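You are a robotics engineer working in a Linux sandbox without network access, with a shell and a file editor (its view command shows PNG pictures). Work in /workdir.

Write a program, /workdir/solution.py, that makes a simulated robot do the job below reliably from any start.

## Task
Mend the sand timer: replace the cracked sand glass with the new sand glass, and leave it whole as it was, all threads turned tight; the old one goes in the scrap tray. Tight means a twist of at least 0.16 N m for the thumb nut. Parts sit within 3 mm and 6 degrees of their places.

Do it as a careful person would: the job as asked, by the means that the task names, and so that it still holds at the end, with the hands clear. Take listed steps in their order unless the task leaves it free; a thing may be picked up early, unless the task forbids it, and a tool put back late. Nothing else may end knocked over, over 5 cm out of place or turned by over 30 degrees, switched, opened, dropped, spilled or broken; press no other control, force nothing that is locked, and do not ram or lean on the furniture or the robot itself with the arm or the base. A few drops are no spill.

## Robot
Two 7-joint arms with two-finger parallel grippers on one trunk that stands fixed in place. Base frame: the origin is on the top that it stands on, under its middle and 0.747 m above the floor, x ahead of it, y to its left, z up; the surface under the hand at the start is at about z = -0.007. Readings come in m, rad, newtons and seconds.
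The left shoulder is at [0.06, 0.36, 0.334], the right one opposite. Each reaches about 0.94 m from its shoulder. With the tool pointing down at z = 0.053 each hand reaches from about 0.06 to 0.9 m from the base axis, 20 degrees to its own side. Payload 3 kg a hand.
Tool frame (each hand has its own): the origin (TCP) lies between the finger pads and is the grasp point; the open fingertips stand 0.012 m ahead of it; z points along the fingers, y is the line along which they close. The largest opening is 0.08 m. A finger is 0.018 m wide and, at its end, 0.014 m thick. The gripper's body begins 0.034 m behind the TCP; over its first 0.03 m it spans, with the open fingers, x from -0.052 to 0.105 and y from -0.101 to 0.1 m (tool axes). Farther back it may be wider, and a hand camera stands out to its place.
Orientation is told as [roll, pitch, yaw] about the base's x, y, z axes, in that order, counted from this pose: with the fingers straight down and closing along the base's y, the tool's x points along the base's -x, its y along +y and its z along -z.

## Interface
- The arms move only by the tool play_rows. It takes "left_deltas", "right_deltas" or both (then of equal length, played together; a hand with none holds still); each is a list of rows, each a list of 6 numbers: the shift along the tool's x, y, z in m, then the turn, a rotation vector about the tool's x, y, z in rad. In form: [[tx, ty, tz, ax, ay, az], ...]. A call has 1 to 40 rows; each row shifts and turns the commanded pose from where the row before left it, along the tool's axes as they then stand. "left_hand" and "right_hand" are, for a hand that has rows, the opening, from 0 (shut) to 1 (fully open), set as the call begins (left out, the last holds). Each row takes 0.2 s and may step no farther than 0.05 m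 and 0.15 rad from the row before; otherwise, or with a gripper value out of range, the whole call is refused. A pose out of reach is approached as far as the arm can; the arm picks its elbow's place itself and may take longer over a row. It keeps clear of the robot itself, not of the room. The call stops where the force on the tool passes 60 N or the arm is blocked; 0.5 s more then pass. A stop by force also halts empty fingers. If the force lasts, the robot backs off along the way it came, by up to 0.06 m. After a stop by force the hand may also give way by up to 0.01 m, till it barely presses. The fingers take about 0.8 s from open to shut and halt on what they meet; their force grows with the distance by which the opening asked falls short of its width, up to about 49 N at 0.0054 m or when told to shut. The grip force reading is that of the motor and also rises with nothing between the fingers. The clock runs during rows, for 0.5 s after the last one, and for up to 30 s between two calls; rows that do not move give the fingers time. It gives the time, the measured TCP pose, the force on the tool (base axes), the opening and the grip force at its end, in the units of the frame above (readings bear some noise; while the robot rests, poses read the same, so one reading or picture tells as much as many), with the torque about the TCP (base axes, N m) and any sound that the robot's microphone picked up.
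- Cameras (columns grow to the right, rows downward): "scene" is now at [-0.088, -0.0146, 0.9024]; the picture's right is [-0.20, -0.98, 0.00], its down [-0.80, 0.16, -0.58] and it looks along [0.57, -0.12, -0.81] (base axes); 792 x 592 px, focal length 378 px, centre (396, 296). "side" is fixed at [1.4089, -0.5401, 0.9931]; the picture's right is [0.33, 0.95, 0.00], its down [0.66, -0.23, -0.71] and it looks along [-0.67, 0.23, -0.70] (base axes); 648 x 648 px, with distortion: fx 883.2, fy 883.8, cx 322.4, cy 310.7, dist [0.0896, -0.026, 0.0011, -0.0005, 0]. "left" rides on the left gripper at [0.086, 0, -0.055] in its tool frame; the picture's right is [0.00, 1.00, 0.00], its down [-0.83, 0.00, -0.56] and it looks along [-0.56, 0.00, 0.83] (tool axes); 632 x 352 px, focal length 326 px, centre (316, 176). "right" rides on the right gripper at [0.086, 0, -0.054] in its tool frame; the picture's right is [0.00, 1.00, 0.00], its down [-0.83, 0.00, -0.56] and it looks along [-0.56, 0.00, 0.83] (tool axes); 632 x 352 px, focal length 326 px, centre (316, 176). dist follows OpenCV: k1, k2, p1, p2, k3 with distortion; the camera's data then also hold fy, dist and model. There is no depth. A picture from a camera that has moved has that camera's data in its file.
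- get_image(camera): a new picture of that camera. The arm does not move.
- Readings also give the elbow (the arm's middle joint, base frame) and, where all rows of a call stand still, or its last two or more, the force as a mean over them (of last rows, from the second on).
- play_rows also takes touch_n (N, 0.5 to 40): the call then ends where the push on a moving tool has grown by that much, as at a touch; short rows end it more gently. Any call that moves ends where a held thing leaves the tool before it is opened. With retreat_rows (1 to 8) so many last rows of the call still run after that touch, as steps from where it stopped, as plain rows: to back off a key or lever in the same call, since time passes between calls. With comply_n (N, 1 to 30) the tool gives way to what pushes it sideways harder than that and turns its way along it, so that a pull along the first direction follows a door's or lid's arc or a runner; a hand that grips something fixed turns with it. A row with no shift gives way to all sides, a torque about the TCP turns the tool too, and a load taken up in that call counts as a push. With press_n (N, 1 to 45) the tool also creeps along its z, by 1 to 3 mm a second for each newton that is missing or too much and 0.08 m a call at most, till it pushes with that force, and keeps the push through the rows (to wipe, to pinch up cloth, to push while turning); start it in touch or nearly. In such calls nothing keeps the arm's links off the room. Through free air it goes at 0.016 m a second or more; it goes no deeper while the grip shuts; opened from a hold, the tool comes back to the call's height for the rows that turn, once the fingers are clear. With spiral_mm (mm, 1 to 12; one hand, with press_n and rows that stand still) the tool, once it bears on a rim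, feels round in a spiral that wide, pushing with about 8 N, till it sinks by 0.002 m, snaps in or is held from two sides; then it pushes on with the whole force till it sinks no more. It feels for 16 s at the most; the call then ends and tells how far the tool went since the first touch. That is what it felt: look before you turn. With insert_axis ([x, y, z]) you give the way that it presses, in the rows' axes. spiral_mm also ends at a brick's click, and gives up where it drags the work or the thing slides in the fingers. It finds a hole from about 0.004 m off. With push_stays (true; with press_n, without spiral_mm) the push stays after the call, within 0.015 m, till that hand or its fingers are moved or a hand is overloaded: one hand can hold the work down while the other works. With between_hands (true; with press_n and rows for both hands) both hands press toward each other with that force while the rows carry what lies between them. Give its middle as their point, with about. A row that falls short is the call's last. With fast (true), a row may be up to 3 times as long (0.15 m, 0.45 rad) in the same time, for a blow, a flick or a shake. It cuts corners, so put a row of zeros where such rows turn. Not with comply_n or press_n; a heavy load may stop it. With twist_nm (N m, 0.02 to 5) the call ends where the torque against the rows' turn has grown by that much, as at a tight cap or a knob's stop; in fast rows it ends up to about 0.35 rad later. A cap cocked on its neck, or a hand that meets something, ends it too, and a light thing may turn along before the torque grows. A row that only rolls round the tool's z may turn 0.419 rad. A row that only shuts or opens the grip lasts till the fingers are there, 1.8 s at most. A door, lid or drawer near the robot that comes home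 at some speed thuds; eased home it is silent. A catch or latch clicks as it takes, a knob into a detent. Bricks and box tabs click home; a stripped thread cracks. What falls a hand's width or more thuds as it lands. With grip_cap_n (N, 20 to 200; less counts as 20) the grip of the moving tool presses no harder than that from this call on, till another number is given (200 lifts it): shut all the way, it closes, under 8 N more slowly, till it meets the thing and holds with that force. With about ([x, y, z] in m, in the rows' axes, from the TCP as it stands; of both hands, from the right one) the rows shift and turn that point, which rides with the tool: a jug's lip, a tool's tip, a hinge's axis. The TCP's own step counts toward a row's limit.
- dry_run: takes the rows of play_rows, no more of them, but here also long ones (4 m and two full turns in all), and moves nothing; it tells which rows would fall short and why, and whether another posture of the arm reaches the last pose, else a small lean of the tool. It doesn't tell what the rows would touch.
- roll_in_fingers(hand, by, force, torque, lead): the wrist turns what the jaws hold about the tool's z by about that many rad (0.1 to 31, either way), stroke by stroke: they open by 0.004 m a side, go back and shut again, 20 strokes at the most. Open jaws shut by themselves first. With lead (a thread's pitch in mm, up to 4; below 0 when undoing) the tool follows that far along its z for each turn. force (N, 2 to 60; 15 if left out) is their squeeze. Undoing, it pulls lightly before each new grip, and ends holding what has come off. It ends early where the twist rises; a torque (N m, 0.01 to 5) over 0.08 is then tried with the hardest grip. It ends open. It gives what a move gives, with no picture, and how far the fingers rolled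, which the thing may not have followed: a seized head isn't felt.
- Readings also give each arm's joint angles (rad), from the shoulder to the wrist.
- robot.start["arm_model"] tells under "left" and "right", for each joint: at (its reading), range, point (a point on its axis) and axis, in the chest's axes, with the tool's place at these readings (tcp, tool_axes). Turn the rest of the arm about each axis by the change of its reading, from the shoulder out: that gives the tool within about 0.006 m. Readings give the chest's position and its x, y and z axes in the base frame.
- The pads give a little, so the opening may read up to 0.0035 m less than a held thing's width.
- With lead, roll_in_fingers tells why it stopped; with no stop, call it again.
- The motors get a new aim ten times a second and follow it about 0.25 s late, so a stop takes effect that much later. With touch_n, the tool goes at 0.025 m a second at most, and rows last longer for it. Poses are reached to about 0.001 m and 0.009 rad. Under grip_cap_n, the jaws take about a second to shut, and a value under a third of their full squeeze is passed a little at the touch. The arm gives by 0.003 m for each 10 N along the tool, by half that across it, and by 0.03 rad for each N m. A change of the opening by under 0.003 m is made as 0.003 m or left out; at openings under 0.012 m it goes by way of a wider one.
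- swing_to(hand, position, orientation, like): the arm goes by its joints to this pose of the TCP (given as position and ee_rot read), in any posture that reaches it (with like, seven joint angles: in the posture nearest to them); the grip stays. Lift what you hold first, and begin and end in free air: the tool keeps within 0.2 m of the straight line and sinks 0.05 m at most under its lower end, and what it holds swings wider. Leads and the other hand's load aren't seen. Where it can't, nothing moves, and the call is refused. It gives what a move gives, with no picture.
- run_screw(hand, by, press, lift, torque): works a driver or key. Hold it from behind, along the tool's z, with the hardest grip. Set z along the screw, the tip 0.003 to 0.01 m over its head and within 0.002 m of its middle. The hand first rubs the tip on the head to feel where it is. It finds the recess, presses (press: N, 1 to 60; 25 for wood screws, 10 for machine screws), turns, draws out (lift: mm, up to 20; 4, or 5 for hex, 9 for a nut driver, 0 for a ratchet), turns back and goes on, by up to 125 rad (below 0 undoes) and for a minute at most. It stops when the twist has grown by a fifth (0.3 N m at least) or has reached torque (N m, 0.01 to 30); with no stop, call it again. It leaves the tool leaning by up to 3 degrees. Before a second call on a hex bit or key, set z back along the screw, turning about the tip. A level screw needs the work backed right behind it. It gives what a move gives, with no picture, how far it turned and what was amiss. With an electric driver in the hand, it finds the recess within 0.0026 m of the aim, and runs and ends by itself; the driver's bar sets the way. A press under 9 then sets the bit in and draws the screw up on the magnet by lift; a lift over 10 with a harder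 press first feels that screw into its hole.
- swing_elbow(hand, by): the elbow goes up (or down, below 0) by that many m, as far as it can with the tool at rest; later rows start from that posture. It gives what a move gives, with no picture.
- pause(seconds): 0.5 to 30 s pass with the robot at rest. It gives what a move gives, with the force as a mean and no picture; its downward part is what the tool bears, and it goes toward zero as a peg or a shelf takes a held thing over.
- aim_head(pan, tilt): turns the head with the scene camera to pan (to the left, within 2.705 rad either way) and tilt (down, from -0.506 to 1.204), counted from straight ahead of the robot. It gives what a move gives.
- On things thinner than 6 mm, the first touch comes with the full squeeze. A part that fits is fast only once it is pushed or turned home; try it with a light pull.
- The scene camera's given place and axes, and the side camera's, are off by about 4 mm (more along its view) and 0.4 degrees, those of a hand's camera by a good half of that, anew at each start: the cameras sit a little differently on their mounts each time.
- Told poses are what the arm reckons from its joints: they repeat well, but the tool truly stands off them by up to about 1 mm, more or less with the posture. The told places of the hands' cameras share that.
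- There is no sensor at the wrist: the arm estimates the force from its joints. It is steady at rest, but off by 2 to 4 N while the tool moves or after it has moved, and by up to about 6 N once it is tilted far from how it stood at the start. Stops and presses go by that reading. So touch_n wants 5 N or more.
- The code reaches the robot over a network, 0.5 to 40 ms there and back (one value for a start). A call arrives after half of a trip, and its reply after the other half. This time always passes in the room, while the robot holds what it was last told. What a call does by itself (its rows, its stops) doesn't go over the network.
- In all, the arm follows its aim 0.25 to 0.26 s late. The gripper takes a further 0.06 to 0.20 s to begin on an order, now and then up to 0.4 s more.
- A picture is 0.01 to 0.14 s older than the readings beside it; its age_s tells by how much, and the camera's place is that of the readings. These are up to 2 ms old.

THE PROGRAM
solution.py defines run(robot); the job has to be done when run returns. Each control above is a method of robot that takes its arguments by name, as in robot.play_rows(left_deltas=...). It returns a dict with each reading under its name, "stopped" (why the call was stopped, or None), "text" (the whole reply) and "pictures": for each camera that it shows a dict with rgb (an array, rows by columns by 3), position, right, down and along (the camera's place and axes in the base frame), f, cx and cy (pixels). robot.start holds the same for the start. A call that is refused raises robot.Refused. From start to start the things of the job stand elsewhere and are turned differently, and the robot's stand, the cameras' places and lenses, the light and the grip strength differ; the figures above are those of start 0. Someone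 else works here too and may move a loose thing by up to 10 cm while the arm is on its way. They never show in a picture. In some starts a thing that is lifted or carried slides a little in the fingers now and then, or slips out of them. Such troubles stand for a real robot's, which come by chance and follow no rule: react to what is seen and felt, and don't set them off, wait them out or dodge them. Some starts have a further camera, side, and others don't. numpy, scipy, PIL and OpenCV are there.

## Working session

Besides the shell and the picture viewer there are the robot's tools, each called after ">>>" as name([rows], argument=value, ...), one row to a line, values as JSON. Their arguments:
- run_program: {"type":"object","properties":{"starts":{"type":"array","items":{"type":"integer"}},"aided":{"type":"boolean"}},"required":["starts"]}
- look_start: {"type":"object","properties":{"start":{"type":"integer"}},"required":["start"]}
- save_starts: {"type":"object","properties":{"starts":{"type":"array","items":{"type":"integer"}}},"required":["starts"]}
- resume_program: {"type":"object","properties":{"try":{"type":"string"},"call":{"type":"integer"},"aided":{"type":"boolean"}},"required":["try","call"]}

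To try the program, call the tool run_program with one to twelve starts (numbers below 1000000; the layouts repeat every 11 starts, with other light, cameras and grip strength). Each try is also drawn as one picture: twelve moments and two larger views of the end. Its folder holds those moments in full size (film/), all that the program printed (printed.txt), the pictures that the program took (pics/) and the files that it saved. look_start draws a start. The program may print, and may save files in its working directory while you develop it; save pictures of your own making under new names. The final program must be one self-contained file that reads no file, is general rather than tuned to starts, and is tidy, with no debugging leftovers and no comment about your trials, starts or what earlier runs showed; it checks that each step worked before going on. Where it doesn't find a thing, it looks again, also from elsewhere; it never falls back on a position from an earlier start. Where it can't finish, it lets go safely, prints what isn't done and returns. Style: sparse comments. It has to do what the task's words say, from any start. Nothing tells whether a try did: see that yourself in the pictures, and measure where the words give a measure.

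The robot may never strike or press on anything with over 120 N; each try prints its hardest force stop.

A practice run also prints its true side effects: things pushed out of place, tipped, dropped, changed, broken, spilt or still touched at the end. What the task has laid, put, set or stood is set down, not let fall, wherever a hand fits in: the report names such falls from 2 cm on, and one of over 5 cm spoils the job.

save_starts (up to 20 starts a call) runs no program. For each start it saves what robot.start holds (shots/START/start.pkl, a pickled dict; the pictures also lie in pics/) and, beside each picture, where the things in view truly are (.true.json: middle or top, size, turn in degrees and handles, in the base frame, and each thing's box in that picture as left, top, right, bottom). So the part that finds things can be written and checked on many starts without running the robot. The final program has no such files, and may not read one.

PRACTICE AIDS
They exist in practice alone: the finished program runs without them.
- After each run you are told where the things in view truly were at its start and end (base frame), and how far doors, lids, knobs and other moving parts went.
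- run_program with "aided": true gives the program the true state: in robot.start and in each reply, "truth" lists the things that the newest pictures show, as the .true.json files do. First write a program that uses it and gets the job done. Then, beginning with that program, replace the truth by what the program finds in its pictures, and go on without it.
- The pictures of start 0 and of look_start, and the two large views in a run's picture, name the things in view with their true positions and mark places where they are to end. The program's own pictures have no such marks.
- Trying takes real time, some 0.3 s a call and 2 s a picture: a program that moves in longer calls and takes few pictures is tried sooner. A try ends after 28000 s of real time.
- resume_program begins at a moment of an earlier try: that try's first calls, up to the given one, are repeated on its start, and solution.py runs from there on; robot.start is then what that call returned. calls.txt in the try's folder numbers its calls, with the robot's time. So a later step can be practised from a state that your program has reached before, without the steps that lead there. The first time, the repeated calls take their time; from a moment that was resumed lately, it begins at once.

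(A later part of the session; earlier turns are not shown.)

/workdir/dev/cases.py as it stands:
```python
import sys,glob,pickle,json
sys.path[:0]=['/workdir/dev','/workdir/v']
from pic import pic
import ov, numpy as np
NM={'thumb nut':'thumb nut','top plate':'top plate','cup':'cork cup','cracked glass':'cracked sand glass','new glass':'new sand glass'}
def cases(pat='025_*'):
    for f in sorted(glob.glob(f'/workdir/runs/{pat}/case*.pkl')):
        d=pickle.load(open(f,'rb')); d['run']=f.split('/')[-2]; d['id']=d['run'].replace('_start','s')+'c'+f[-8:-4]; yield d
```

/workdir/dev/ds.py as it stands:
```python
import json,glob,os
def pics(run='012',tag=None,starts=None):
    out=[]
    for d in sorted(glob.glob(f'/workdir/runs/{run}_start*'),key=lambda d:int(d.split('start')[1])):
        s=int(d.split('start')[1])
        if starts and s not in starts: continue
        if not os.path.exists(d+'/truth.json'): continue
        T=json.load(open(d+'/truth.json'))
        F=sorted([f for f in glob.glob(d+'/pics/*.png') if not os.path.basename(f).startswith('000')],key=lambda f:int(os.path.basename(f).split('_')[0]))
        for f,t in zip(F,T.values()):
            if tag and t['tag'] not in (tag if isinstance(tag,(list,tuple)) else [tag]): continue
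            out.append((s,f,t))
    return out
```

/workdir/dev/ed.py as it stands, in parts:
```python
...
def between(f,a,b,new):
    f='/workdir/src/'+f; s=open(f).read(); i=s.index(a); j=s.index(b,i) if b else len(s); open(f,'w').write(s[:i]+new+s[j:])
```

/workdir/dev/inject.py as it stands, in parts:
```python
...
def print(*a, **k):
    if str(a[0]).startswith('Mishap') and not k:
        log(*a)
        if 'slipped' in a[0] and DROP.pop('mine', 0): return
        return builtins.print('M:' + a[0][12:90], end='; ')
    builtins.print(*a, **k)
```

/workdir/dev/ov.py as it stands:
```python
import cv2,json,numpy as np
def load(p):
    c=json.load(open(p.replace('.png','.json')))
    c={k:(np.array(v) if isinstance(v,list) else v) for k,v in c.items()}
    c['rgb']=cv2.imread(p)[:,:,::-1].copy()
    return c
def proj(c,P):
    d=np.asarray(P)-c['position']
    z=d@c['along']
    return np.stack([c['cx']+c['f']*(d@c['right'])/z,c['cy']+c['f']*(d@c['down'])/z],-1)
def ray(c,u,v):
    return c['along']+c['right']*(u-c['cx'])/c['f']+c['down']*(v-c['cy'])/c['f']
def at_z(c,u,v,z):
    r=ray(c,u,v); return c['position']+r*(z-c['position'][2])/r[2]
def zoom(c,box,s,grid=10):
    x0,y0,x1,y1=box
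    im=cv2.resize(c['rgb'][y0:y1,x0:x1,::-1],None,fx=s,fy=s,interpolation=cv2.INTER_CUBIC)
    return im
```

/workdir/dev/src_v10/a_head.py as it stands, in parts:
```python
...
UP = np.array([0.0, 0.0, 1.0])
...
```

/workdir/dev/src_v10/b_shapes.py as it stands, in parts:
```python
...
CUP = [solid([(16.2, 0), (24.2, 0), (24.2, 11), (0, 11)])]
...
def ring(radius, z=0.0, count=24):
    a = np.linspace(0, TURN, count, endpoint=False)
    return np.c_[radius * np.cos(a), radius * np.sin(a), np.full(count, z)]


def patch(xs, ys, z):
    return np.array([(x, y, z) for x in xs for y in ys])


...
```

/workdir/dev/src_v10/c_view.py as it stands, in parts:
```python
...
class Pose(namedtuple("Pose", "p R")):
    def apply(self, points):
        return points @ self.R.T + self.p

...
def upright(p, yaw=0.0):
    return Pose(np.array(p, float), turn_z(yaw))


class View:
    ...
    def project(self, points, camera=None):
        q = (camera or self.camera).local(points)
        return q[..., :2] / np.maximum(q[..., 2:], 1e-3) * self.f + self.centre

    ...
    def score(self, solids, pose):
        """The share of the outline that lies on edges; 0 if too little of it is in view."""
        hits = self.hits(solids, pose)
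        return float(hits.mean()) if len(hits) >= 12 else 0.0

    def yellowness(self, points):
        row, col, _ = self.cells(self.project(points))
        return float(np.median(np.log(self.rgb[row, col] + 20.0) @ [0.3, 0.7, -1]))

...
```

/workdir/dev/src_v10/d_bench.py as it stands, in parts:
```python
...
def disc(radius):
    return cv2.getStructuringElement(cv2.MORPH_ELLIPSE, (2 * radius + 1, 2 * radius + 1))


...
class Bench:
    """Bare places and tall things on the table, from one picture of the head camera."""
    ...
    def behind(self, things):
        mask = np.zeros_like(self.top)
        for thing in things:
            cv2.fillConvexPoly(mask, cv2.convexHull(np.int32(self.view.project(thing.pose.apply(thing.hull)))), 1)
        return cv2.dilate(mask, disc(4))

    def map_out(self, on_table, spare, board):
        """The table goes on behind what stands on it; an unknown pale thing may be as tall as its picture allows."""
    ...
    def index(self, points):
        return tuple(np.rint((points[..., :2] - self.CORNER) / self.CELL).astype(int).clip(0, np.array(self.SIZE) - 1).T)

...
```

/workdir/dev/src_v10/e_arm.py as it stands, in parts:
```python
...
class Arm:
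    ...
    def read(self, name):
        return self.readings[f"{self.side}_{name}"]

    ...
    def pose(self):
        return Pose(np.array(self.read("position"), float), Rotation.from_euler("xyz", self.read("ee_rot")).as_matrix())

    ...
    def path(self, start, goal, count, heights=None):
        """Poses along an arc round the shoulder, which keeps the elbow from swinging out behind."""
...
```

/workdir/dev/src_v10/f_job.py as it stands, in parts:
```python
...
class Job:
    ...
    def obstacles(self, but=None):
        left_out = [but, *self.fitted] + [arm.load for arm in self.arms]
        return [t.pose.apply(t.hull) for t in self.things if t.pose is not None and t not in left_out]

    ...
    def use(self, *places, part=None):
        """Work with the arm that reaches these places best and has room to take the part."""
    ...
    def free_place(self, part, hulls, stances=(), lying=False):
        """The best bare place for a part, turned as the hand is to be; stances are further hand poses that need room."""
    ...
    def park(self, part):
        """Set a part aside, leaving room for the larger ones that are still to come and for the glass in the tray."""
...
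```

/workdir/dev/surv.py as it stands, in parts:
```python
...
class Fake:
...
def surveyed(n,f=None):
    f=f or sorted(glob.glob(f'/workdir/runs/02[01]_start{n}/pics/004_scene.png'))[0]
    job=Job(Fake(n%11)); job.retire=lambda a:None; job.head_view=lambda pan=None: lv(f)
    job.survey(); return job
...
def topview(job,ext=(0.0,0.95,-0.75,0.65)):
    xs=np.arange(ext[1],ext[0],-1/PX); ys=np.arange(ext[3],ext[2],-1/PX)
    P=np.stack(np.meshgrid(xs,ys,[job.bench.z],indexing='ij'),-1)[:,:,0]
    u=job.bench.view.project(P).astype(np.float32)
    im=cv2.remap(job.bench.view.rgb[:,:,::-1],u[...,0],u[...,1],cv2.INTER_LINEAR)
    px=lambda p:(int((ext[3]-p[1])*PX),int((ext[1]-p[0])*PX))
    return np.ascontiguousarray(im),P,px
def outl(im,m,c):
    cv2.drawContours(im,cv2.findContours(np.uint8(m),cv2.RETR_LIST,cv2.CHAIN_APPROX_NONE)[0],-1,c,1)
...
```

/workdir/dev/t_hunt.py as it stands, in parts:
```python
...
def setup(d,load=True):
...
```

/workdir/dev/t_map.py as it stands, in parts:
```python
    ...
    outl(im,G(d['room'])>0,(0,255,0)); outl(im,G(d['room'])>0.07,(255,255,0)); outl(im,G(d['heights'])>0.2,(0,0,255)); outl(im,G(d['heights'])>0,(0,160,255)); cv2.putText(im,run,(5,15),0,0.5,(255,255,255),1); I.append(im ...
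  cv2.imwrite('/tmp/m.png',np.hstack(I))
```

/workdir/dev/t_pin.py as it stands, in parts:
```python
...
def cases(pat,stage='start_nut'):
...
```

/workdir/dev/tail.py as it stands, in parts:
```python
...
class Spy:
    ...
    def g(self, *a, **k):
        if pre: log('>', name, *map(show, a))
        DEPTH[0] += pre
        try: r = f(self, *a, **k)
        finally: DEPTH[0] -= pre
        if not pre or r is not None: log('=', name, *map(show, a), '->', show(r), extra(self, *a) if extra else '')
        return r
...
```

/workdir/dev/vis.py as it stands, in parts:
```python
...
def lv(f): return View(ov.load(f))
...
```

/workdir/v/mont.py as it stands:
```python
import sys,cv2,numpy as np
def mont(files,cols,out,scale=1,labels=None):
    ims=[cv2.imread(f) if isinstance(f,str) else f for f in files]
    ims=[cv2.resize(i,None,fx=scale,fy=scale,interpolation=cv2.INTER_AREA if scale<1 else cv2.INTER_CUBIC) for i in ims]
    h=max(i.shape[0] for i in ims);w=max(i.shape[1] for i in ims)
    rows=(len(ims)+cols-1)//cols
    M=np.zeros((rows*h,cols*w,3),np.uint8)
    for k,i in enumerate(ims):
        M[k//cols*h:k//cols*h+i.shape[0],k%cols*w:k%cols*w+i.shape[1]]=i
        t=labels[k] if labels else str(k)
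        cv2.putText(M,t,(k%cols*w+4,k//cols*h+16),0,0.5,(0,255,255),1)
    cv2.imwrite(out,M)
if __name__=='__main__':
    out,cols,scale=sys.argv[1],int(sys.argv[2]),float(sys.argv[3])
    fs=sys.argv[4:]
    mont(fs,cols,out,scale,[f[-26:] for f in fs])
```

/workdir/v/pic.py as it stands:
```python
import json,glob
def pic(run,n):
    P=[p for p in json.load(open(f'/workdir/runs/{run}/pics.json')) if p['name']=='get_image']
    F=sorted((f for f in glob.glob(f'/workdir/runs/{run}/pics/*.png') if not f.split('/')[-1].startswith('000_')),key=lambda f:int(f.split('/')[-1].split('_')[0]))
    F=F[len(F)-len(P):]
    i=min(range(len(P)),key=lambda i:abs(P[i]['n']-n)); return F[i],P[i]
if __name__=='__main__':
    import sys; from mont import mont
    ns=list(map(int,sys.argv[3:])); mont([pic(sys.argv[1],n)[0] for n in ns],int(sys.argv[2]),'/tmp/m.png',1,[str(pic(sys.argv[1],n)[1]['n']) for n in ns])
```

```bash
cd /workdir; cat dev/vis.py; sed -n 1,40p dev/t_mc.py; ls runs/*/pics/00[1-9]_scene.png | wc -l; ls runs/*/pics/00[1-9]_scene.png | sed 's/.*start\([0-9]*\).*/\1/' | sort -n | uniq | tr '\n' ' '; df -h /workdir | tail -1
```

```text
import sys,json,glob,pickle
sys.path[:0]=['/workdir/dev','/workdir/v']
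exec(''.join(open(f).read() for f in sorted(glob.glob('/workdir/src/[a-z]_*.py'))))
import ov
from ds import pics
from mont import mont
def lv(f): return View(ov.load(f))
def draw(v,items,s=2,edges=False,box=None):
    im=cv2.resize(v.rgb[:,:,::-1],None,fx=s,fy=s,interpolation=cv2.INTER_CUBIC)
    if edges:
        v.find_edges()
        for u in v.edges: cv2.circle(im,tuple(np.int32((u+0.5)*s)),0,(255,255,0),-1)
    for so,po in items:
        pts,n,e,gap=v.match(so,po)
        for u,g in zip(v.project(po.apply(pts)),gap): cv2.circle(im,tuple(np.int32((u+0.5)*s)),1,(0,255,0) if g<1.6 else (0,0,255),-1)
    if box: im=im[box[1]*s:box[3]*s,box[0]*s:box[2]*s]
    return im
def T(t,name,i=0): return [x for x in t['truth'] if x['name']==name][i]
def tframe(t):
    f=T(t,'timer frame'); return upright(np.array(f['centre'])-[0,0,0.0853],math.radians(f['yaw']+90))
def timer(nuts=(0,1,2)):
    s=moved(DISC,UP*PLATE_Z)+FRAME
    for k in nuts: s=s+moved(NUT,POSTS[k]+UP*NUT_Z)
    return s
def grid(r,step,rz=0,sz=None):
    a=np.arange(-r,r+1e-9,step); z=np.arange(-rz,rz+1e-9,sz or step)
    return np.stack(np.meshgrid(a,a,z),-1).reshape(-1,3)
def single(v,S,p,r=0.009,rz=0.009):
    g=grid(r,0.001,rz,0.0015); sc=v.scan(S,p,g,2.5); p=Pose(p.p+g[sc.argmax()],p.R)
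    return refine([v],S,p,[.003,.003,.003,0,0,.05])[0]
def calib(vs,S,p0):
    P=[single(v,S,p0) for v in vs]
    A=np.concatenate([np.c_[np.eye(3),-v.camera.R] for v in vs]+[np.c_[np.zeros((3,3)),np.eye(3)*0.1]])
    x=np.linalg.lstsq(A,np.concatenate([q.p for q in P]+[np.zeros(3)]),rcond=None)[0]
    m0=upright(x[3:])
    for v in vs: v.camera=v.camera@m0
    q,m=refine(vs,S,Pose(x[:3],P[0].R),[.003,.003,.003,0,0,.05],[.002]*3+[.005]*3)
    for v in vs: v.camera=v.camera@m
    return q,m0@m
def shape_stats(items,names):
    acc={}
    for v,S,q in items:
        pts,n,e,gap=v.match(S,q)
        u=v.project(q.apply(pts)); res=((e-u)*n).sum(1)
        at=np.array([S[i//100].at for i in o]); rad=unit((pts-at)*[1,1,0])
        jr=((v.project(q.apply(pts+1e-3*rad))-u)*n).sum(1); jz=((v.project(q.apply(pts+1e-3*UP))-u)*n).sum(1)
        for i in range(len(o)):
            key=(names[o[i]//100],o[i]%100,tuple(np.round(S[o[i]//100].profile[o[i]%50]*1000,2).tolist()))
            acc.setdefault(key,[]).append((jr[i],jz[i],res[i],gap[i]))
    for key in sorted(acc):
        a=np.array(acc[key]); ok=a[:,3]<3.0
        if ok.sum()<10: print(key,len(a),'few'); continue
        r=least_squares(lambda x:np.r_[a[ok,:2]@x-a[ok,2],x*1.0],[0,0],loss='cauchy',f_scale=0.5)
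        print(key,len(a),'hit %.2f'%(a[:,3]<1.6).mean(),'dr %.2f dz %.2f'%tuple(r.x),'mad %.2f'%np.median(np.abs(r.fun)))
exec(open('/workdir/dev/surv.py').read())
import time,os
def files():
    F={}
    for f in sorted(glob.glob('/workdir/runs/0[24]*/pics/00[3-6]_scene.png')): F[int(f.split('_start')[1].split('/')[0])]=f
    return F
def cache(n):
    f=files()[n]; job=surveyed(n,f); return f,[tuple(t.pose) for t in (job.frame,job.tray,job.new,job.board)]
def scene(n):
    f,P=pickle.load(open('/workdir/dev/surv2.pkl','rb'))[n]; job=Job(Fake(n%11))
    for t,p in zip((job.frame,job.tray,job.new,job.board),P): t.pose=Pose(*p)
    job.bench=Bench(lv(f),job.frame.pose.p); job.bench.map_out([job.frame,job.tray],job.new,job.board)
    job.retire=lambda a:None; job.calibrate=lambda:None
    for a in job.arms: a.jaws=lambda o,a=a: job.readings.update({a.side+'_opening':o})
    job.use(job.frame.pose.p,job.tray.pose.p); return job
def parkall(job,parts):
    for p in parts:
        job.fitted.pop(p); job.put=lambda part,place,h: setattr(part,'pose',upright(place)); job.park(p)
def best(job,part,k):
    job.use(part.pose.p)
    try: return job.best_hold(part,sorted(job.arms,key=lambda a:a is job.arm,reverse=k%4<2))
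    except Stuck: return None
def story(job,part):
    s=''
    for k in range(9):
        if part.pose.tilt<0.05 and job.handy(part): return s+'.'
        o=best(job,part,k)
        if not o:
            got=[]; st=job.stroking
            def spy(p,away,op): st(p,away,op); got.append(away); raise KeyError
            job.stroking=spy
            try: job.roll_out(part)
            except KeyError: part.pose=Pose(part.pose.p+got[0]*part.radius*1.2,part.pose.R); s+='~'; continue
            except Stuck: return s+'X'
            finally: del job.stroking
        arm=job.arm; arm.load,arm.held=part,o.held; got=[]
        def stop(h): got.append(h); raise KeyError
        job.travel=stop
        try: job.lay_down(part)
        except KeyError: pass
143
0 1 2 3 4 5 6 7 8 9 10 11 12 15 17 19 20 21 22 23 24 25 26 27 28 29 30 31 32 33 34 35 36 37 38 39 40 41 42 43 44 45 46 47 48 49 50 51 52 53 54 55 56 57 58 59 60 61 62 63 64 65 66 67 68 69 70 71 72 73 74 75 76 77 78 79 80 81 82 83 84 85 86 87 88 89 /dev/vda        252G  9.8G   72G  13% /
```

```bash
cd /workdir; export OMP_NUM_THREADS=1 OPENBLAS_NUM_THREADS=1; cat > dev/surv3.py <<'E'
exec(open('/workdir/dev/surv.py').read())
import os
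def files():
    F={}
    for f in sorted(glob.glob('/workdir/runs/*/pics/00[1-9]_scene.png')): F[int(f.split('_start')[1].split('/')[0])]=f
    return F
def cache(n):
    f=files()[n]
    try: job=surveyed(n,f)
    except Trouble: return n,None
    return n,(f,[t.pose and tuple(t.pose) for t in (job.frame,job.tray,job.new,job.board)])
def scene(n):
    f,P=pickle.load(open('/workdir/dev/surv3.pkl','rb'))[n]; job=Job(Fake(n%11))
    for t,p in zip((job.frame,job.tray,job.new,job.board),P): t.pose=p and Pose(*p)
    job.bench=Bench(lv(f),job.frame.pose.p); job.bench.map_out([job.frame,job.tray],job.new,job.board)
    job.retire=lambda a:None; job.calibrate=lambda:None
    for a in job.arms: a.jaws=lambda o,a=a: job.readings.update({a.side+'_opening':o})
    job.use(job.frame.pose.p,job.tray.pose.p); return job
if __name__=='__main__' and sys.argv[1:]==['cache']:
    from multiprocessing import Pool
    D=pickle.load(open('/workdir/dev/surv3.pkl','rb')) if os.path.exists('/workdir/dev/surv3.pkl') else {}
    with Pool(2) as P: D.update(P.map(cache,[n for n in sorted(files()) if n not in D],1))
    pickle.dump(D,open('/workdir/dev/surv3.pkl','wb')); print([n for n in D if D[n] is None],[n for n in D if D[n] and D[n][1][3] is None])
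E
time python dev/surv3.py cache
```

```text
[] []
real	5m38.686s
user	11m7.480s
sys	0m1.604s
```

```bash
cd /workdir; export OMP_NUM_THREADS=1 OPENBLAS_NUM_THREADS=1; cat > dev/t_tall.py <<'E'
exec(open('/workdir/dev/surv3.py').read())
def one(n):
    job=scene(n); b=job.bench
    im=b.view.rgb[:,:,::-1].copy()
    if hasattr(b,'tall'): outl(im,b.tall,(0,0,255))
    H=b.heights
    return n,np.float32(H)
if __name__=='__main__':
    from multiprocessing import Pool
    N=sorted(pickle.load(open('/workdir/dev/surv3.pkl','rb')))
    with Pool(2) as P: R=dict(P.map(one,N))
    pickle.dump(R,open(f'/tmp/h_{sys.argv[1]}.pkl','wb'))
    for l in range(11): print(l,' '.join('%d:%d/%d'%(n,(R[n]>0).sum(),(R[n]>0.2).sum()) for n in N if n%11==l))
E
time python dev/t_tall.py old
python - <<'E'
exec(open('/workdir/dev/ed.py').read())
between('d_bench.py',"        labels = ndimage.label(cv2.morphologyEx(self.pale & ~self.behind(on_table + others)","        footing =",
'''        cores = cv2.morphologyEx(self.pale & table & ~self.behind(on_table + others), cv2.MORPH_OPEN, disc(5))
        labels = ndimage.label(cores)[0]
        cores &= np.bincount(labels.ravel())[labels] > 200
        tall = self.pale & (cv2.dilate(cores, disc(10)) | cv2.dilate(cores, disc(30)) & ~table)
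        tall = cv2.morphologyEx(tall, cv2.MORPH_CLOSE, disc(7))
''')
E
python dev/t_tall.py new
```

```text
0 0:3628/2090 11:3642/2132 22:4307/2451 33:4366/2273 44:3510/2051 55:3912/2199 66:3651/2121 77:3942/2301 88:3838/2175
1 1:5823/3382 12:5646/3274 23:5830/3361 34:5437/2933 45:4906/2862 56:5511/3172 67:5360/3090 78:5233/3018 89:6624/3266
2 2:5113/2943 24:4318/2571 35:4496/2649 46:4684/2758 57:4448/2657 68:5093/3099 79:3328/1989
3 3:4456/2619 25:4401/2599 36:4449/2624 47:4714/2762 58:4335/2552 69:4223/2505 80:5442/3179
4 4:5804/3292 15:5943/3417 26:6011/3451 37:6377/3703 48:4314/2557 59:4206/2489 70:4284/2508 81:5768/3226
5 5:4482/2669 27:5599/2878 38:5574/3173 49:4468/2659 60:4418/2488 71:4951/2728 82:5411/3022
6 6:4412/2597 17:4346/2566 28:4446/2619 39:5369/3282 50:4414/2599 61:4451/2626 72:4336/2558 83:4467/2636
7 7:4223/2471 29:4093/2395 40:4187/2450 51:4081/2391 62:4117/2408 73:4275/2505 84:3660/2137
8 8:5604/3115 19:4987/2517 30:4611/2659 41:4665/2609 52:5133/3025 63:5640/3074 74:6561/3051 85:4453/2586
9 9:3238/1819 20:2975/1632 31:3196/1789 42:3197/1809 53:1957/1121 64:1984/1137 75:3067/1699 86:2989/1637
10 10:4837/2783 21:4040/2363 32:4889/2806 43:4968/2880 54:4911/2837 65:5073/2919 76:4979/2885 87:4996/2884
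0 0:3371/1953 11:3382/1972 22:3753/2178 33:3791/2188 44:3313/1941 55:3332/1961 66:3427/1990 77:3838/2239 88:3459/2028
1 1:4786/2799 12:4723/2770 23:4715/2761 34:4108/2407 45:4256/2507 56:4415/2573 67:4559/2644 78:4316/2540 89:4286/2521
2 2:5094/2948 24:4201/2494 35:4265/2503 46:4732/2755 57:4202/2512 68:4910/2961 79:2956/1734
3 3:4331/2546 25:4141/2436 36:4414/2594 47:4810/2794 58:4085/2398 69:4064/2402 80:5573/3251
4 4:5809/3334 15:5480/3172 26:5494/3177 37:5960/3430 48:4171/2476 59:4149/2429 70:4145/2418 81:5668/3237
5 5:4154/2467 27:3955/2345 38:4438/2620 49:4135/2429 60:3706/2176 71:4081/2405 82:4232/2511
6 6:4309/2536 17:4144/2448 28:4229/2485 39:5255/3199 50:4223/2487 61:4389/2569 72:4240/2492 83:4320/2553
7 7:4098/2397 29:3965/2314 40:4034/2353 51:3941/2306 62:3997/2338 73:4120/2406 84:3466/2016
8 8:4409/2599 19:3335/1999 30:3897/2315 41:3518/2089 52:4497/2639 63:4168/2468 74:3766/2244 85:3453/2066
9 9:2389/1281 20:2265/1181 31:2373/1272 42:2369/1296 53:1889/1076 64:1911/1079 75:1911/1074 86:1909/1072
10 10:4806/2769 21:3980/2307 32:4893/2799 43:4991/2883 54:4978/2848 65:5101/2922 76:4987/2880 87:5045/2895
real	0m8.025s
user	0m14.440s
sys	0m0.797s
```

```bash
cd /workdir; export OMP_NUM_THREADS=1 OPENBLAS_NUM_THREADS=1; cat > dev/t_tall2.py <<'E'
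exec(open('/workdir/dev/surv3.py').read())
O=pickle.load(open('/tmp/h_old.pkl','rb')); I=[]
for n in map(int,sys.argv[1:]):
    job=scene(n); im,P,px=topview(job); im=np.uint8(255*(im/255)**.7); G=lambda g:g[job.bench.index(P)].T
    outl(im,G(O[n])>0.1,(0,160,255)); outl(im,G(job.bench.heights)>0.1,(0,0,255)); outl(im,G(job.bench.room)>0.07,(255,255,0)); cv2.putText(im,str(n),(5,15),0,0.5,(0,255,0),2); I.append(im)
cv2.imwrite('/tmp/m.png',np.vstack([np.hstack(I[k:k+3]) for k in range(0,len(I),3)]))
E
python dev/t_tall2.py 89 74 53 9 19 27 79 86 60
```

```text
(no output)
```

View /tmp/m.png

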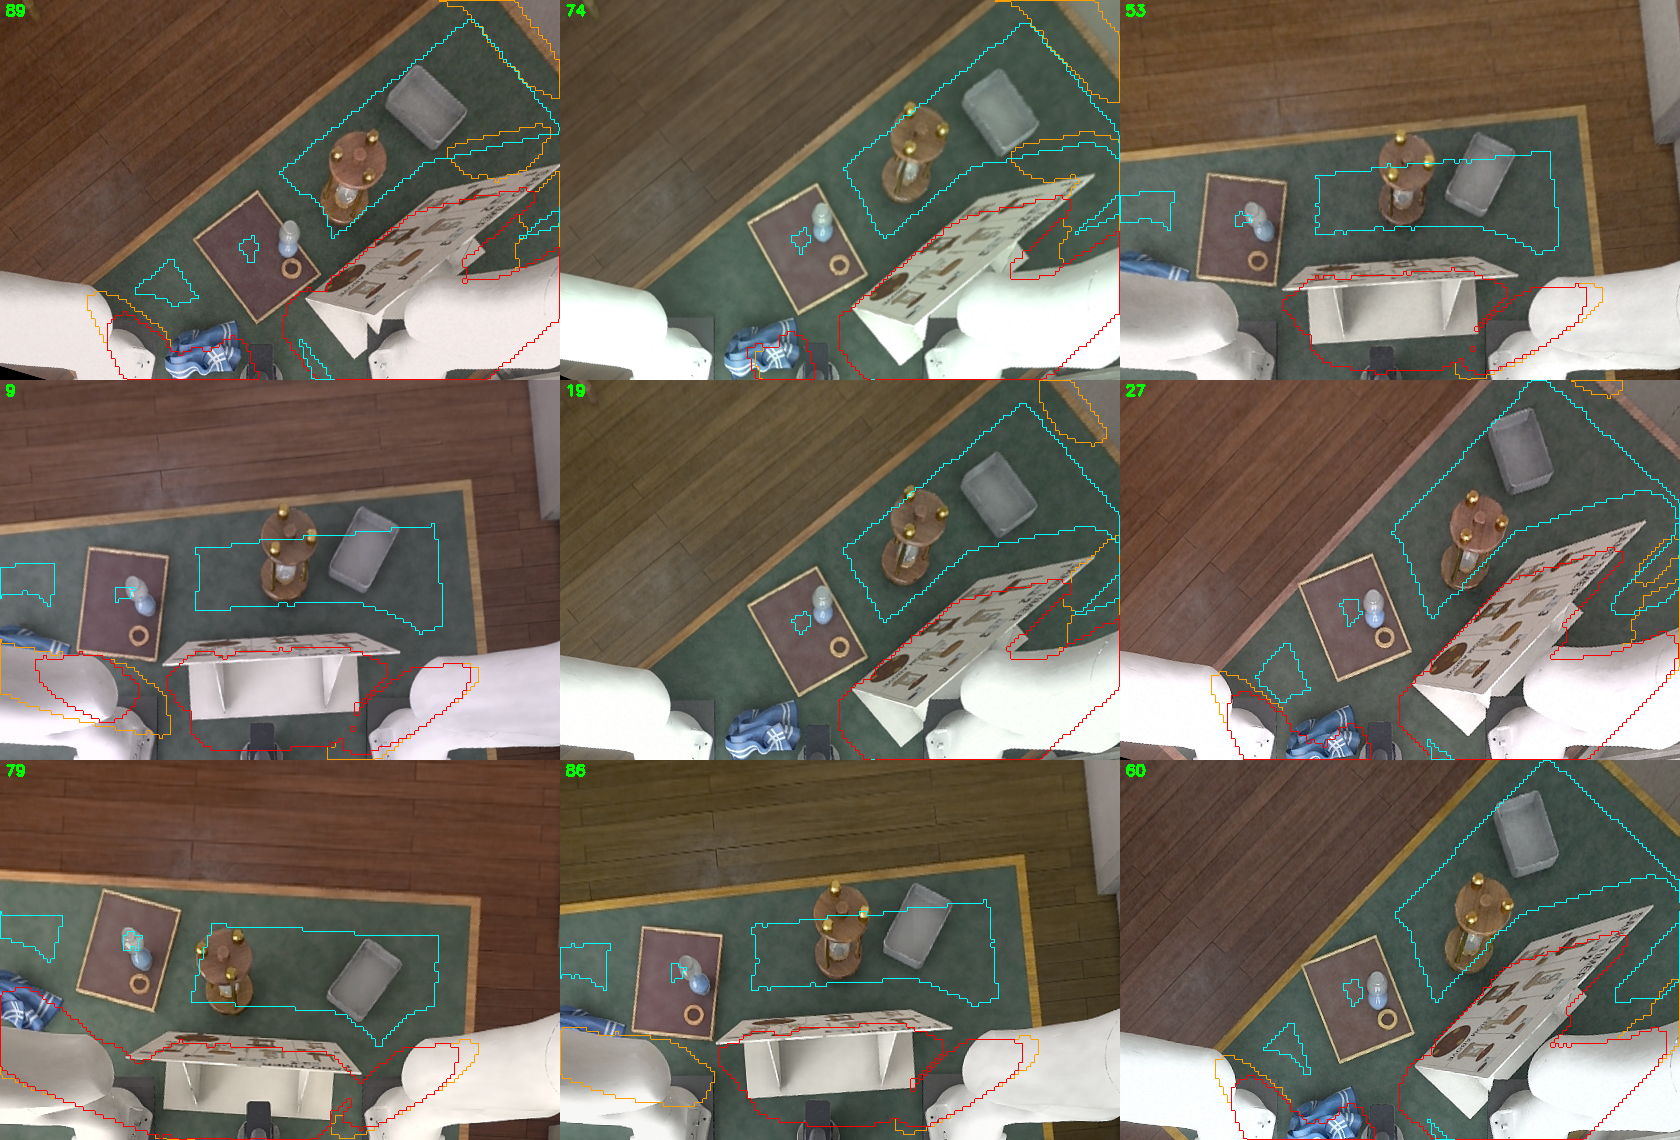

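```bash
cd /workdir; export OMP_NUM_THREADS=1 OPENBLAS_NUM_THREADS=1; cat > dev/t_tall3.py <<'E'
exec(open('/workdir/dev/surv3.py').read())
O=pickle.load(open('/tmp/h_old.pkl','rb'))
L={0:(.331,-.377,131),5:(.278,-.292,137),6:(.192,.068,81),8:(.249,-.305,130),10:(.207,.016,95)}
def spots(job,part,limit=12):
    room=job.bench.room.copy(); out=[]
    while len(out)<limit:
        s=job.free_place(part,job.obstacles())
        if not s: break
        out.append(s.p); job.bench.room[job.bench.index(s.p)]=0
    job.bench.room=room; return out
def one(n):
    job=scene(n); b=job.bench; s='%d:%d'%(n,len(spots(job,job.plate)))
    if n%11 in L:
        x,y,a=L[n%11]; P=upright([x,y,0],math.radians(a)).apply(patch(np.linspace(-.21,.21,43),np.linspace(-.096,.096,20),0)); i=b.index(P)
        s+='(%d)'%(O[n][i]>b.heights[i]+0.015).sum()
    ok=''
    for p in job.nuts+[job.plate,job.cup]:
        job.fitted.pop(p); job.put=lambda part,place,h: setattr(part,'pose',upright(place))
        try: job.park(p)
        except Stuck: ok+='!'+p.name
    return n,s+ok
if __name__=='__main__':
    from multiprocessing import Pool
    N=sorted(pickle.load(open('/workdir/dev/surv3.pkl','rb')))
    with Pool(2) as P: R=dict(P.map(one,N,1))
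    for l in range(11): print(l,' '.join(R[n] for n in N if n%11==l))
E
time python dev/t_tall3.py
```

```text
0 0:12(0) 11:12(0) 22:12(0) 33:12(0) 44:12(0) 55:12(0) 66:12(0) 77:12(0) 88:12(0)
1 1:12 12:12 23:12 34:12 45:12 56:12 67:12 78:12 89:12
2 2:12 24:12 35:12 46:12 57:12 68:12 79:12
3 3:12 25:12 36:12 47:12 58:12 69:12 80:12
4 4:12 15:12 26:12 37:12 48:12 59:12 70:12 81:12
5 5:12(0) 27:12(0) 38:12(0) 49:12(0) 60:12(0) 71:12(0) 82:12(0)
6 6:12(0) 17:12(0) 28:12(0) 39:12(0) 50:12(0) 61:12(0) 72:12(0) 83:12(0)
7 7:12 29:12 40:12 51:12 62:12 73:12 84:12
8 8:12(0) 19:12(0) 30:12(0) 41:12(0) 52:12(0) 63:12(0) 74:12(0) 85:12(0)
9 9:12 20:12 31:12 42:12 53:12 64:12 75:12 86:12
10 10:12(0) 21:12(0) 32:12(0) 43:12(0) 54:12(0) 65:12(0) 76:12(0) 87:12(0)
real	0m47.558s
user	1m32.164s
sys	0m0.717s
```

```bash
cd /workdir; grep -h "HUNT" runs/0[45]*/log.txt | awk '$3=="cup"' | awk '{print $2,$4,$5,$6,$7,$8}' | sort -k1,1 -k2,2 | column -c 200; cat dev/t_hunt2.py
```

```text
# second-stage cases, seeded by the case before
exec(open('/workdir/dev/t_hunt.py').read().split("def one")[0])
def one(a):
    prev,d=a; job,part,views,c=setup(d); t0=time.time(); out=[]
    for g in ((),[Pose(*prev['found'])]):
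        s,pose=job.hunt(part,views,d['places'],g); m=pose.apply(UP*part.height/2)
        t=min(c,key=lambda t:np.linalg.norm(m-t['centre'])) if c else dict(centre=[0,0,0],tilt=-1)
        out.append('s%.2f e%.1f t%d/%d'%(s,np.linalg.norm(m-t['centre'])*1000,math.degrees(pose.tilt),t['tilt']))
    return '%s %s %s'%(d['id'],part.name[:5],' | '.join(out))
if __name__=='__main__':
    from multiprocessing import Pool
    D=list(cases(sys.argv[1])); D=[(p,d) for p,d in zip(D,D[1:]) if d['places'][0][1]<0.02 and any(a in d['part'] for a in sys.argv[2:])]
    with Pool(2) as P:
        for l in P.imap(one,D): print(l,flush=True)bash: column: command not found
```

```bash
cd /workdir; grep -h "HUNT" runs/05*/log.txt | awk '$3=="cup"' | awk '{print $2,$4,$5,$6,$7,$8}' | sort -k1,1 -k2,2 | paste - - - - - ; cat dev/t_hunt.py
```

```text
1 s0.20 e553.3 t176/-1 r552 z9	1 s0.22 e691.7 t27/-1 r511 z4	1 s0.39 e576.5 t84/-1 r552 z9	1 s0.44 e845.5 t90/0 r522 z-734	1 s0.64 e820.2 t178/0 r522 z-734
1 s0.65 e789.0 t179/0 r522 z-734	1 s0.68 e293.9 t179/-1 r552 z9	1 s0.71 e800.7 t179/0 r522 z-734	1 s0.71 e800.8 t179/0 r522 z-734	1 s0.72 e504.1 t179/-1 r552 z9
1 s0.72 e788.0 t179/0 r522 z-734	1 s0.72 e819.1 t179/0 r522 z-734	1 s0.72 e835.3 t179/0 r522 z-734	1 s0.73 e504.2 t179/-1 r552 z9	1 s0.73 e504.4 t179/-1 r552 z9
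1 s0.73 e787.0 t179/0 r522 z-734	1 s0.85 e1.9 t0/0 r511 z5	1 s0.89 e2.1 t6/6 r233 z15	1 s0.92 e1.7 t0/0 r511 z5	1 s0.96 e0.6 t84/84 r329 z23
1 s0.98 e0.9 t1/0 r281 z5	1 s1.00 e1.0 t89/90 r234 z24	1 s1.00 e1.7 t0/0 r276 z5	1 s1.01 e560.7 t179/-1 r568 z7	1 s1.02 e1.6 t2/0 r255 z6
1 s1.03 e0.8 t2/0 r228 z5	1 s1.03 e0.9 t89/90 r234 z24	1 s1.04 e1.4 t0/0 r88 z6	1 s1.04 e1.6 t0/0 r98 z5	1 s1.05 e1.1 t0/0 r385 z6
1 s1.06 e1.0 t1/0 r319 z5	1 s1.06 e1.1 t0/0 r2 z145	1 s1.06 e1.1 t1/0 r0 z144	1 s1.07 e1.2 t0/0 r386 z6	1 s1.08 e1.1 t0/0 r255 z6
1 s1.08 e1.2 t0/0 r0 z144	1 s1.08 e1.2 t0/0 r210 z6	1 s1.09 e0.7 t0/0 r228 z5	1 s1.09 e0.7 t1/0 r319 z5	1 s1.09 e0.8 t0/0 r110 z5
1 s1.10 e0.5 t0/0 r171 z5	1 s1.10 e0.7 t0/0 r0 z144	1 s1.11 e0.9 t0/0 r297 z5	1 s1.11 e0.9 t0/0 r386 z6	1 s1.12 e1.0 t0/0 r385 z6
1 s1.12 e1.4 t12/13 r101 z10	1 s1.13 e0.5 t0/0 r281 z5	1 s1.13 e1.2 t0/0 r185 z6	1 s1.13 e1.2 t0/0 r432 z5	1 s1.13 e1.4 t0/0 r276 z5
1 s1.14 e0.9 t0/0 r381 z5	1 s1.14 e1.4 t0/0 r275 z5	3 s0.45 e926.5 t176/0 r522 z-734	3 s0.46 e274.3 t36/84 r329 z23	3 s0.49 e843.5 t91/0 r522 z-734
3 s0.50 e938.4 t90/0 r522 z-734	3 s0.66 e788.4 t179/0 r522 z-734	3 s0.69 e819.5 t179/0 r522 z-734	3 s0.71 e786.4 t179/0 r522 z-734	3 s0.71 e835.0 t179/0 r522 z-734
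3 s0.71 e835.4 t179/0 r522 z-734	3 s0.72 e800.5 t178/0 r522 z-734	3 s0.72 e835.2 t179/0 r522 z-734	3 s0.73 e911.6 t178/0 r522 z-734	3 s0.74 e787.3 t179/0 r522 z-734
3 s0.74 e800.1 t178/0 r522 z-734	3 s0.74 e818.8 t178/0 r522 z-734	3 s0.85 e2.1 t5/6 r233 z15	3 s0.99 e1.2 t96/84 r329 z23	3 s0.99 e1.6 t2/0 r210 z6
3 s1.01 e1.1 t1/0 r381 z5	3 s1.02 e0.4 t1/0 r171 z5	3 s1.02 e1.5 t0/0 r275 z5	3 s1.02 e560.6 t178/-1 r568 z7	3 s1.05 e0.8 t2/0 r110 z5
3 s1.05 e1.6 t0/0 r88 z6	3 s1.07 e1.0 t0/0 r0 z144	3 s1.07 e1.1 t0/0 r2 z145	3 s1.07 e1.5 t0/0 r98 z5	3 s1.08 e1.0 t0/0 r0 z144
3 s1.08 e1.3 t2/0 r297 z5	3 s1.09 e1.0 t0/0 r432 z5	3 s1.10 e1.2 t0/0 r0 z144	3 s1.10 e1.4 t0/0 r185 z6	3 s1.13 e1.3 t11/13 r101 z10
import sys,time; sys.path[:0]=['/workdir/dev']
from cases import *
exec(open('/workdir/dev/vis.py').read())
START=pickle.load(open('/workdir/shots/0/start.pkl','rb'))
class R0: start=START; Refused=Exception
OLD={'thumb nut 1':'first thumb nut','thumb nut 2':'second thumb nut','thumb nut 3':'third thumb nut'}
def setup(d,load=True):
    job=Job(R0); by={t.name:t for t in job.things}; by.update({a:by[b] for a,b in OLD.items()})
    for n,p in d['poses'].items(): by[n].pose=None if p is None else Pose(*p)
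    job.fitted={by[n]:r for n,r in d['fitted'].items()}
    b=job.bench=Bench.__new__(Bench); b.z=d['z']; b.room=d.get('room'); b.heights=d.get('heights')
    b.cells=np.stack(np.meshgrid(*map(np.arange,b.SIZE),[0],indexing="ij"),-1)[:,:,0]*b.CELL+np.r_[b.CORNER,b.z]
    job.arm=job.arms[d['side']=='right']
    views=[]
    for w in d['views'] if load else []:
        v=lv(pic(d['run'],w['n'])[0]); v.camera=Pose(*w['camera']); v.hand=Pose(*w['hand']); v.covered=np.unpackbits(w['covered']).reshape(v.covered.shape); views.append(v)
    part=by[d['part']]; part.pose=None; name=NM['thumb nut' if 'nut' in d['part'] else d['part']]
    c=list({tuple(t['centre']):t for v in d['views'] for t in v['truth'] if t['name']==name}.values())
    if part in job.nuts:
        o=[job.where(n).apply(UP*.01) for n in job.nuts if n is not part]
        c=[t for t in c if min(np.linalg.norm(x-t['centre']) for x in o)>0.006]
    if 'places' not in d: d['places']=[(d['p0'][0]*FLAT+UP*d['z'],0.2)]+[(job.frame.pose.p+UP*z,0.06) for z in part.ledges]
    return job,part,views,c
def one(d):
    job,part,views,c=setup(d); t0=time.time()
    s,pose=job.hunt(part,views,d['places']); m=pose.apply(UP*part.height/2)
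    t=min(c,key=lambda t:np.linalg.norm(m-t['centre'])) if c else dict(centre=[0,0,0],tilt=-1)
    far=max([x for x,p in job.found if np.linalg.norm(p.p-m)>0.025]+[0])
    alt=max([x for x,p in job.near if p.R[:,2]@pose.R[:,2]<0.7]+[-99]); ev=max(x for x,p in job.near)
    e=np.linalg.norm(m-t['centre'])*1000; tl=math.degrees(pose.tilt)
    bad=e>2.5 or min(abs(tl-t['tilt']),abs(180-tl-t['tilt']) if part is job.old else 99)>6
    return bad,'%s %s%s s%.2f far%.2f ev%d/%d e%.1f t%d/%d %ds%s'%(d['id'][1:],part.name[:5],'*'*(len(d['places'])==1),s,far,ev,alt,e,tl,t['tilt'],time.time()-t0,' BAD n%d'%len(c) if bad else '')
if __name__=='__main__':
    from multiprocessing import Pool
    D=[d for d in cases(sys.argv[1]) if len(sys.argv)<3 or any(a in d['id'] or a in d['part'] or (a=='wide' and len(d['places'])>1) for a in sys.argv[2:])]
    with Pool(2) as P:
        for bad,l in P.imap(one,D): print(l,flush=True)
```

```bash
cd /workdir; grep -n "HUNT.*cup.*e560" runs/05*/log.txt; cat dev/cases.py; grep -c "HUNT.*cup.*t17[0-9]/" runs/05*/log.txt | grep -v ":0"
```

```text
runs/055_start88/log.txt:1561:  HUNT 3 cup s1.02 e560.6 t178/-1 r568 z7 69s
runs/055_start88/log.txt:1586:  HUNT 1 cup s1.01 e560.7 t179/-1 r568 z7 8s
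import sys,glob,pickle,json
sys.path[:0]=['/workdir/dev','/workdir/v']
from pic import pic
import ov, numpy as np
NM={'thumb nut':'thumb nut','top plate':'top plate','cup':'cork cup','cracked glass':'cracked sand glass','new glass':'new sand glass'}
def cases(pat='025_*'):
    for f in sorted(glob.glob(f'/workdir/runs/{pat}/case*.pkl')):
        d=pickle.load(open(f,'rb')); d['run']=f.split('/')[-2]; d['id']=d['run'].replace('_start','s')+'c'+f[-8:-4]; yield d
runs/055_start85/log.txt:25
runs/055_start88/log.txt:2
```

```bash
cd /workdir; export OMP_NUM_THREADS=1 OPENBLAS_NUM_THREADS=1; sed -n 1575,1600p runs/055_start88/log.txt | cut -c1-230 | grep -v "^ *~"; cat > dev/t_ring.py <<'E'
exec(open('/workdir/dev/t_hunt.py').read().split("def one")[0])
I=[]
for d in cases('05[35]_*'):
    if d['part']!='cup' or len(d['places'])>1: continue
    job,part,views,c=setup(d); pose=Pose(*d['found']); m=pose.apply(UP*part.height/2)
    top=pose.apply(UP*part.height*(pose.tilt<1.57))
    rim=pose.apply(ring(0.020,part.height*(pose.tilt<1.57)))
    y=np.array([[v.yellowness(m+ring(0.005)),v.yellowness(rim),v.yellowness(m+ring(0.033))] for v in views])
    print(d['id'],'t%d'%math.degrees(pose.tilt),'edge',np.round([v.score(CUP,pose) for v in views],2),'core-rim',(y[:,0]-y[:,1]).round(2),'core-around',(y[:,0]-y[:,2]).round(2))
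    if pose.tilt>3 and len(I)<12 and (len(I)<3 or '88' in d['id']):
        v=views[0]; u=v.project(m).astype(int).clip(80,[550,270]); I.append(cv2.resize(v.rgb[u[1]-80:u[1]+80,u[0]-80:u[0]+80,::-1],None,fx=2,fy=2))
cv2.imwrite('/tmp/m.png',np.hstack(I))
E
python dev/t_ring.py | awk '$2!="t0" && $2!="t1"'
```

```text
   . 724 t1112 r 2 [1.4,0.0,-3.8] 0.00 > p [551.9,-185.2,197.8] [0.1,20.0,110.6] F [-0.3,2.2,0.8] Tz0.04 H [0.7,1.5,-0.1] q [0.41,0.14,0.01] o79.5 g0
   . 725 t1115 r 12 [-0.8,42.4,-3.2] 1.44 > p [508.1,-168.0,200.4] [0.0,20.2,22.5] F [0.4,-0.8,-1.2] Tz0.20 H [0.8,1.6,-0.2] q [0.51,0.19,-0.11] o79.5 g0
   . 726 get_image right 
   . 727 t1118 r 11 [-3.5,38.9,-1.3] 1.26 > p [520.5,-127.1,200.0] [-0.2,20.1,-54.2] F [0.7,-2.1,0.5] Tz0.02 H [0.8,1.5,0.0] q [0.52,0.14,-0.14] o79.5 g0
   . 728 t1119 r 3 [-11.8,0.0,32.3] 0.00 > p [520.8,-126.6,165.5] [-0.3,20.1,-54.1] F [1.3,-0.7,0.0] Tz0.11 H [0.9,1.5,0.0] q [0.52,0.21,-0.13] o79.5 g0
   . 729 get_image right 
  = look_round [538.6,-155.3,-6.0] 0.1234 -> (view719 view723 view726 view729) 
  HUNT 1 cup s1.01 e560.7 t179/-1 r568 z7 8s
 = locate cup 0.2 -> [538.8,-155.2,5.6]y-178.9t179.3 
 = seated cup -> False 
 = handy cup -> False 
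 > turn_over cup (right left)
 = turn_over cup (right left) -> False 
 > pick_up cup (right left)
  > reach_in [537.7,-153.6,8.2]y-55.3t19.5 0.0624
   . 730 t1124 r 1 [0.0,0.0,0.0] 0.00 _hand=0.78 > p [520.7,-126.7,165.6] [-0.2,20.1,-54.1] F [1.4,-0.7,0.1] Tz0.11 H [1.0,1.6,0.0] q [0.52,0.21,-0.13] o62.7 g0
   . 731 t1125 r 6 [-18.2,-0.5,98.3] 0.02 > p [526.0,-136.2,65.2] [-0.5,-19.4,-55.2] F [0.2,0.3,1.5] Tz0.24 H [0.7,0.7,-0.1] q [1.04,0.47,-0.52] o62.7 g0
   . 732 t1132 r 32 [0.0,-0.0,60.7] 0.00 uch_n=5 > p [537.3,-153.1,8.0] [-0.5,-19.4,-55.2] F [-0.3,0.4,1.0] Tz0.24 H [0.6,0.7,0.0] q [0.95,0.64,-0.46] o62.7 g0 stopped in row 32 (right hand): the force on the tool changed by as mu
   = lower [537.7,-153.6,8.2]y-55.3t19.5 [-182.3,279.7,942.6] -> -1.906e-06 
055s81c0709 t12 edge [0.84 0.95 0.87 0.9 ] core-rim [0.   0.   0.01 0.  ] core-around [0.42 0.42 0.42 0.42]
055s82c1012 t27 edge [0.14 0.19 0.35 0.23] core-rim [0.04 0.01 0.02 0.01] core-around [0.03 0.02 0.06 0.04]
055s82c1035 t84 edge [0.76 0.88 0.88 0.73] core-rim [ 0.    0.01  0.   -0.  ] core-around [0.43 0.4  0.39 0.41]
055s82c1061 t2 edge [0.8  0.79 0.85 0.82] core-rim [0.02 0.01 0.01 0.01] core-around [0.41 0.4  0.4  0.4 ]
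055s84c0772 t6 edge [0.85 0.85 0.87 0.86] core-rim [0.01 0.01 0.01 0.  ] core-around [0.12 0.13 0.13 0.12]
055s85c0756 t176 edge [0.52 0.57 0.46 0.32] core-rim [-0.04 -0.07 -0.09 -0.1 ] core-around [-0.17 -0.22 -0.33 -0.33]
055s85c0783 t84 edge [0.13 0.24 0.2  0.46] core-rim [ 0.04  0.14 -0.02  0.26] core-around [-0.08  0.23 -0.03  0.19]
055s85c0807 t90 edge [0.68 0.12 0.18 0.06] core-rim [-0.05 -0.    0.01 -0.  ] core-around [ 0.17  0.12  0.2  -0.  ]
055s85c0834 t179 edge [0.74 0.8  0.62 0.7 ] core-rim [-0.3  -0.3  -0.3  -0.34] core-around [0.03 0.03 0.02 0.02]
055s85c0882 t179 edge [0.76 0.77 0.81 0.83] core-rim [-0.31 -0.31 -0.32 -0.31] core-around [0.01 0.01 0.02 0.01]
055s85c0898 t179 edge [0.82 0.82 0.72 0.71] core-rim [-0.33 -0.31 -0.33 -0.32] core-around [0.02 0.02 0.02 0.03]
055s85c0964 t179 edge [0.81 0.81 0.76 0.72] core-rim [-0.32 -0.32 -0.34 -0.3 ] core-around [0.02 0.02 0.02 0.02]
055s85c1008 t179 edge [0.7  0.72 0.83 0.82] core-rim [-0.3  -0.34 -0.32 -0.33] core-around [0.02 0.03 0.02 0.02]
055s85c1065 t179 edge [0.74 0.73 0.81 0.81] core-rim [-0.29 -0.31 -0.33 -0.31] core-around [0.03 0.02 0.02 0.02]
055s85c1103 t178 edge [0.61 0.72 0.63 0.75] core-rim [-0.33 -0.33 -0.34 -0.34] core-around [0.03 0.03 0.02 0.02]
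055s85c1156 t179 edge [0.73 0.75 0.81 0.79] core-rim [-0.31 -0.34 -0.3  -0.34] core-around [0.03 0.02 0.03 0.02]
055s85c1189 t179 edge [0.72 0.74 0.83 0.78] core-rim [-0.33 -0.33 -0.31 -0.31] core-around [0.02 0.02 0.02 0.02]
055s85c1239 t179 edge [0.72 0.7  0.81 0.83] core-rim [-0.32 -0.33 -0.32 -0.34] core-around [0.02 0.02 0.02 0.02]
055s85c1276 t179 edge [0.72 0.66 0.76 0.68] core-rim [-0.35 -0.33 -0.34 -0.34] core-around [0.02 0.02 0.02 0.02]
055s85c1319 t179 edge [0.84 0.82 0.74 0.72] core-rim [-0.35 -0.32 -0.35 -0.3 ] core-around [0.01 0.02 0.02 0.02]
055s88c0729 t179 edge [0.8  0.82 0.79 0.82] core-rim [0.01 0.   0.01 0.01] core-around [0.41 0.41 0.41 0.4 ]
055s88c0753 t89 edge [0.69 0.81 0.85 0.62] core-rim [0.01 0.02 0.04 0.07] core-around [0.33 0.36 0.37 0.4 ]
055s88c0767 t89 edge [0.71 0.87 0.85 0.68] core-rim [ 0.02  0.03  0.01 -0.01] core-around [0.4  0.37 0.35 0.32]
055s88c0794 t2 edge [0.75 0.78 0.81 0.8 ] core-rim [0.01 0.01 0.   0.01] core-around [0.37 0.37 0.37 0.36]
```

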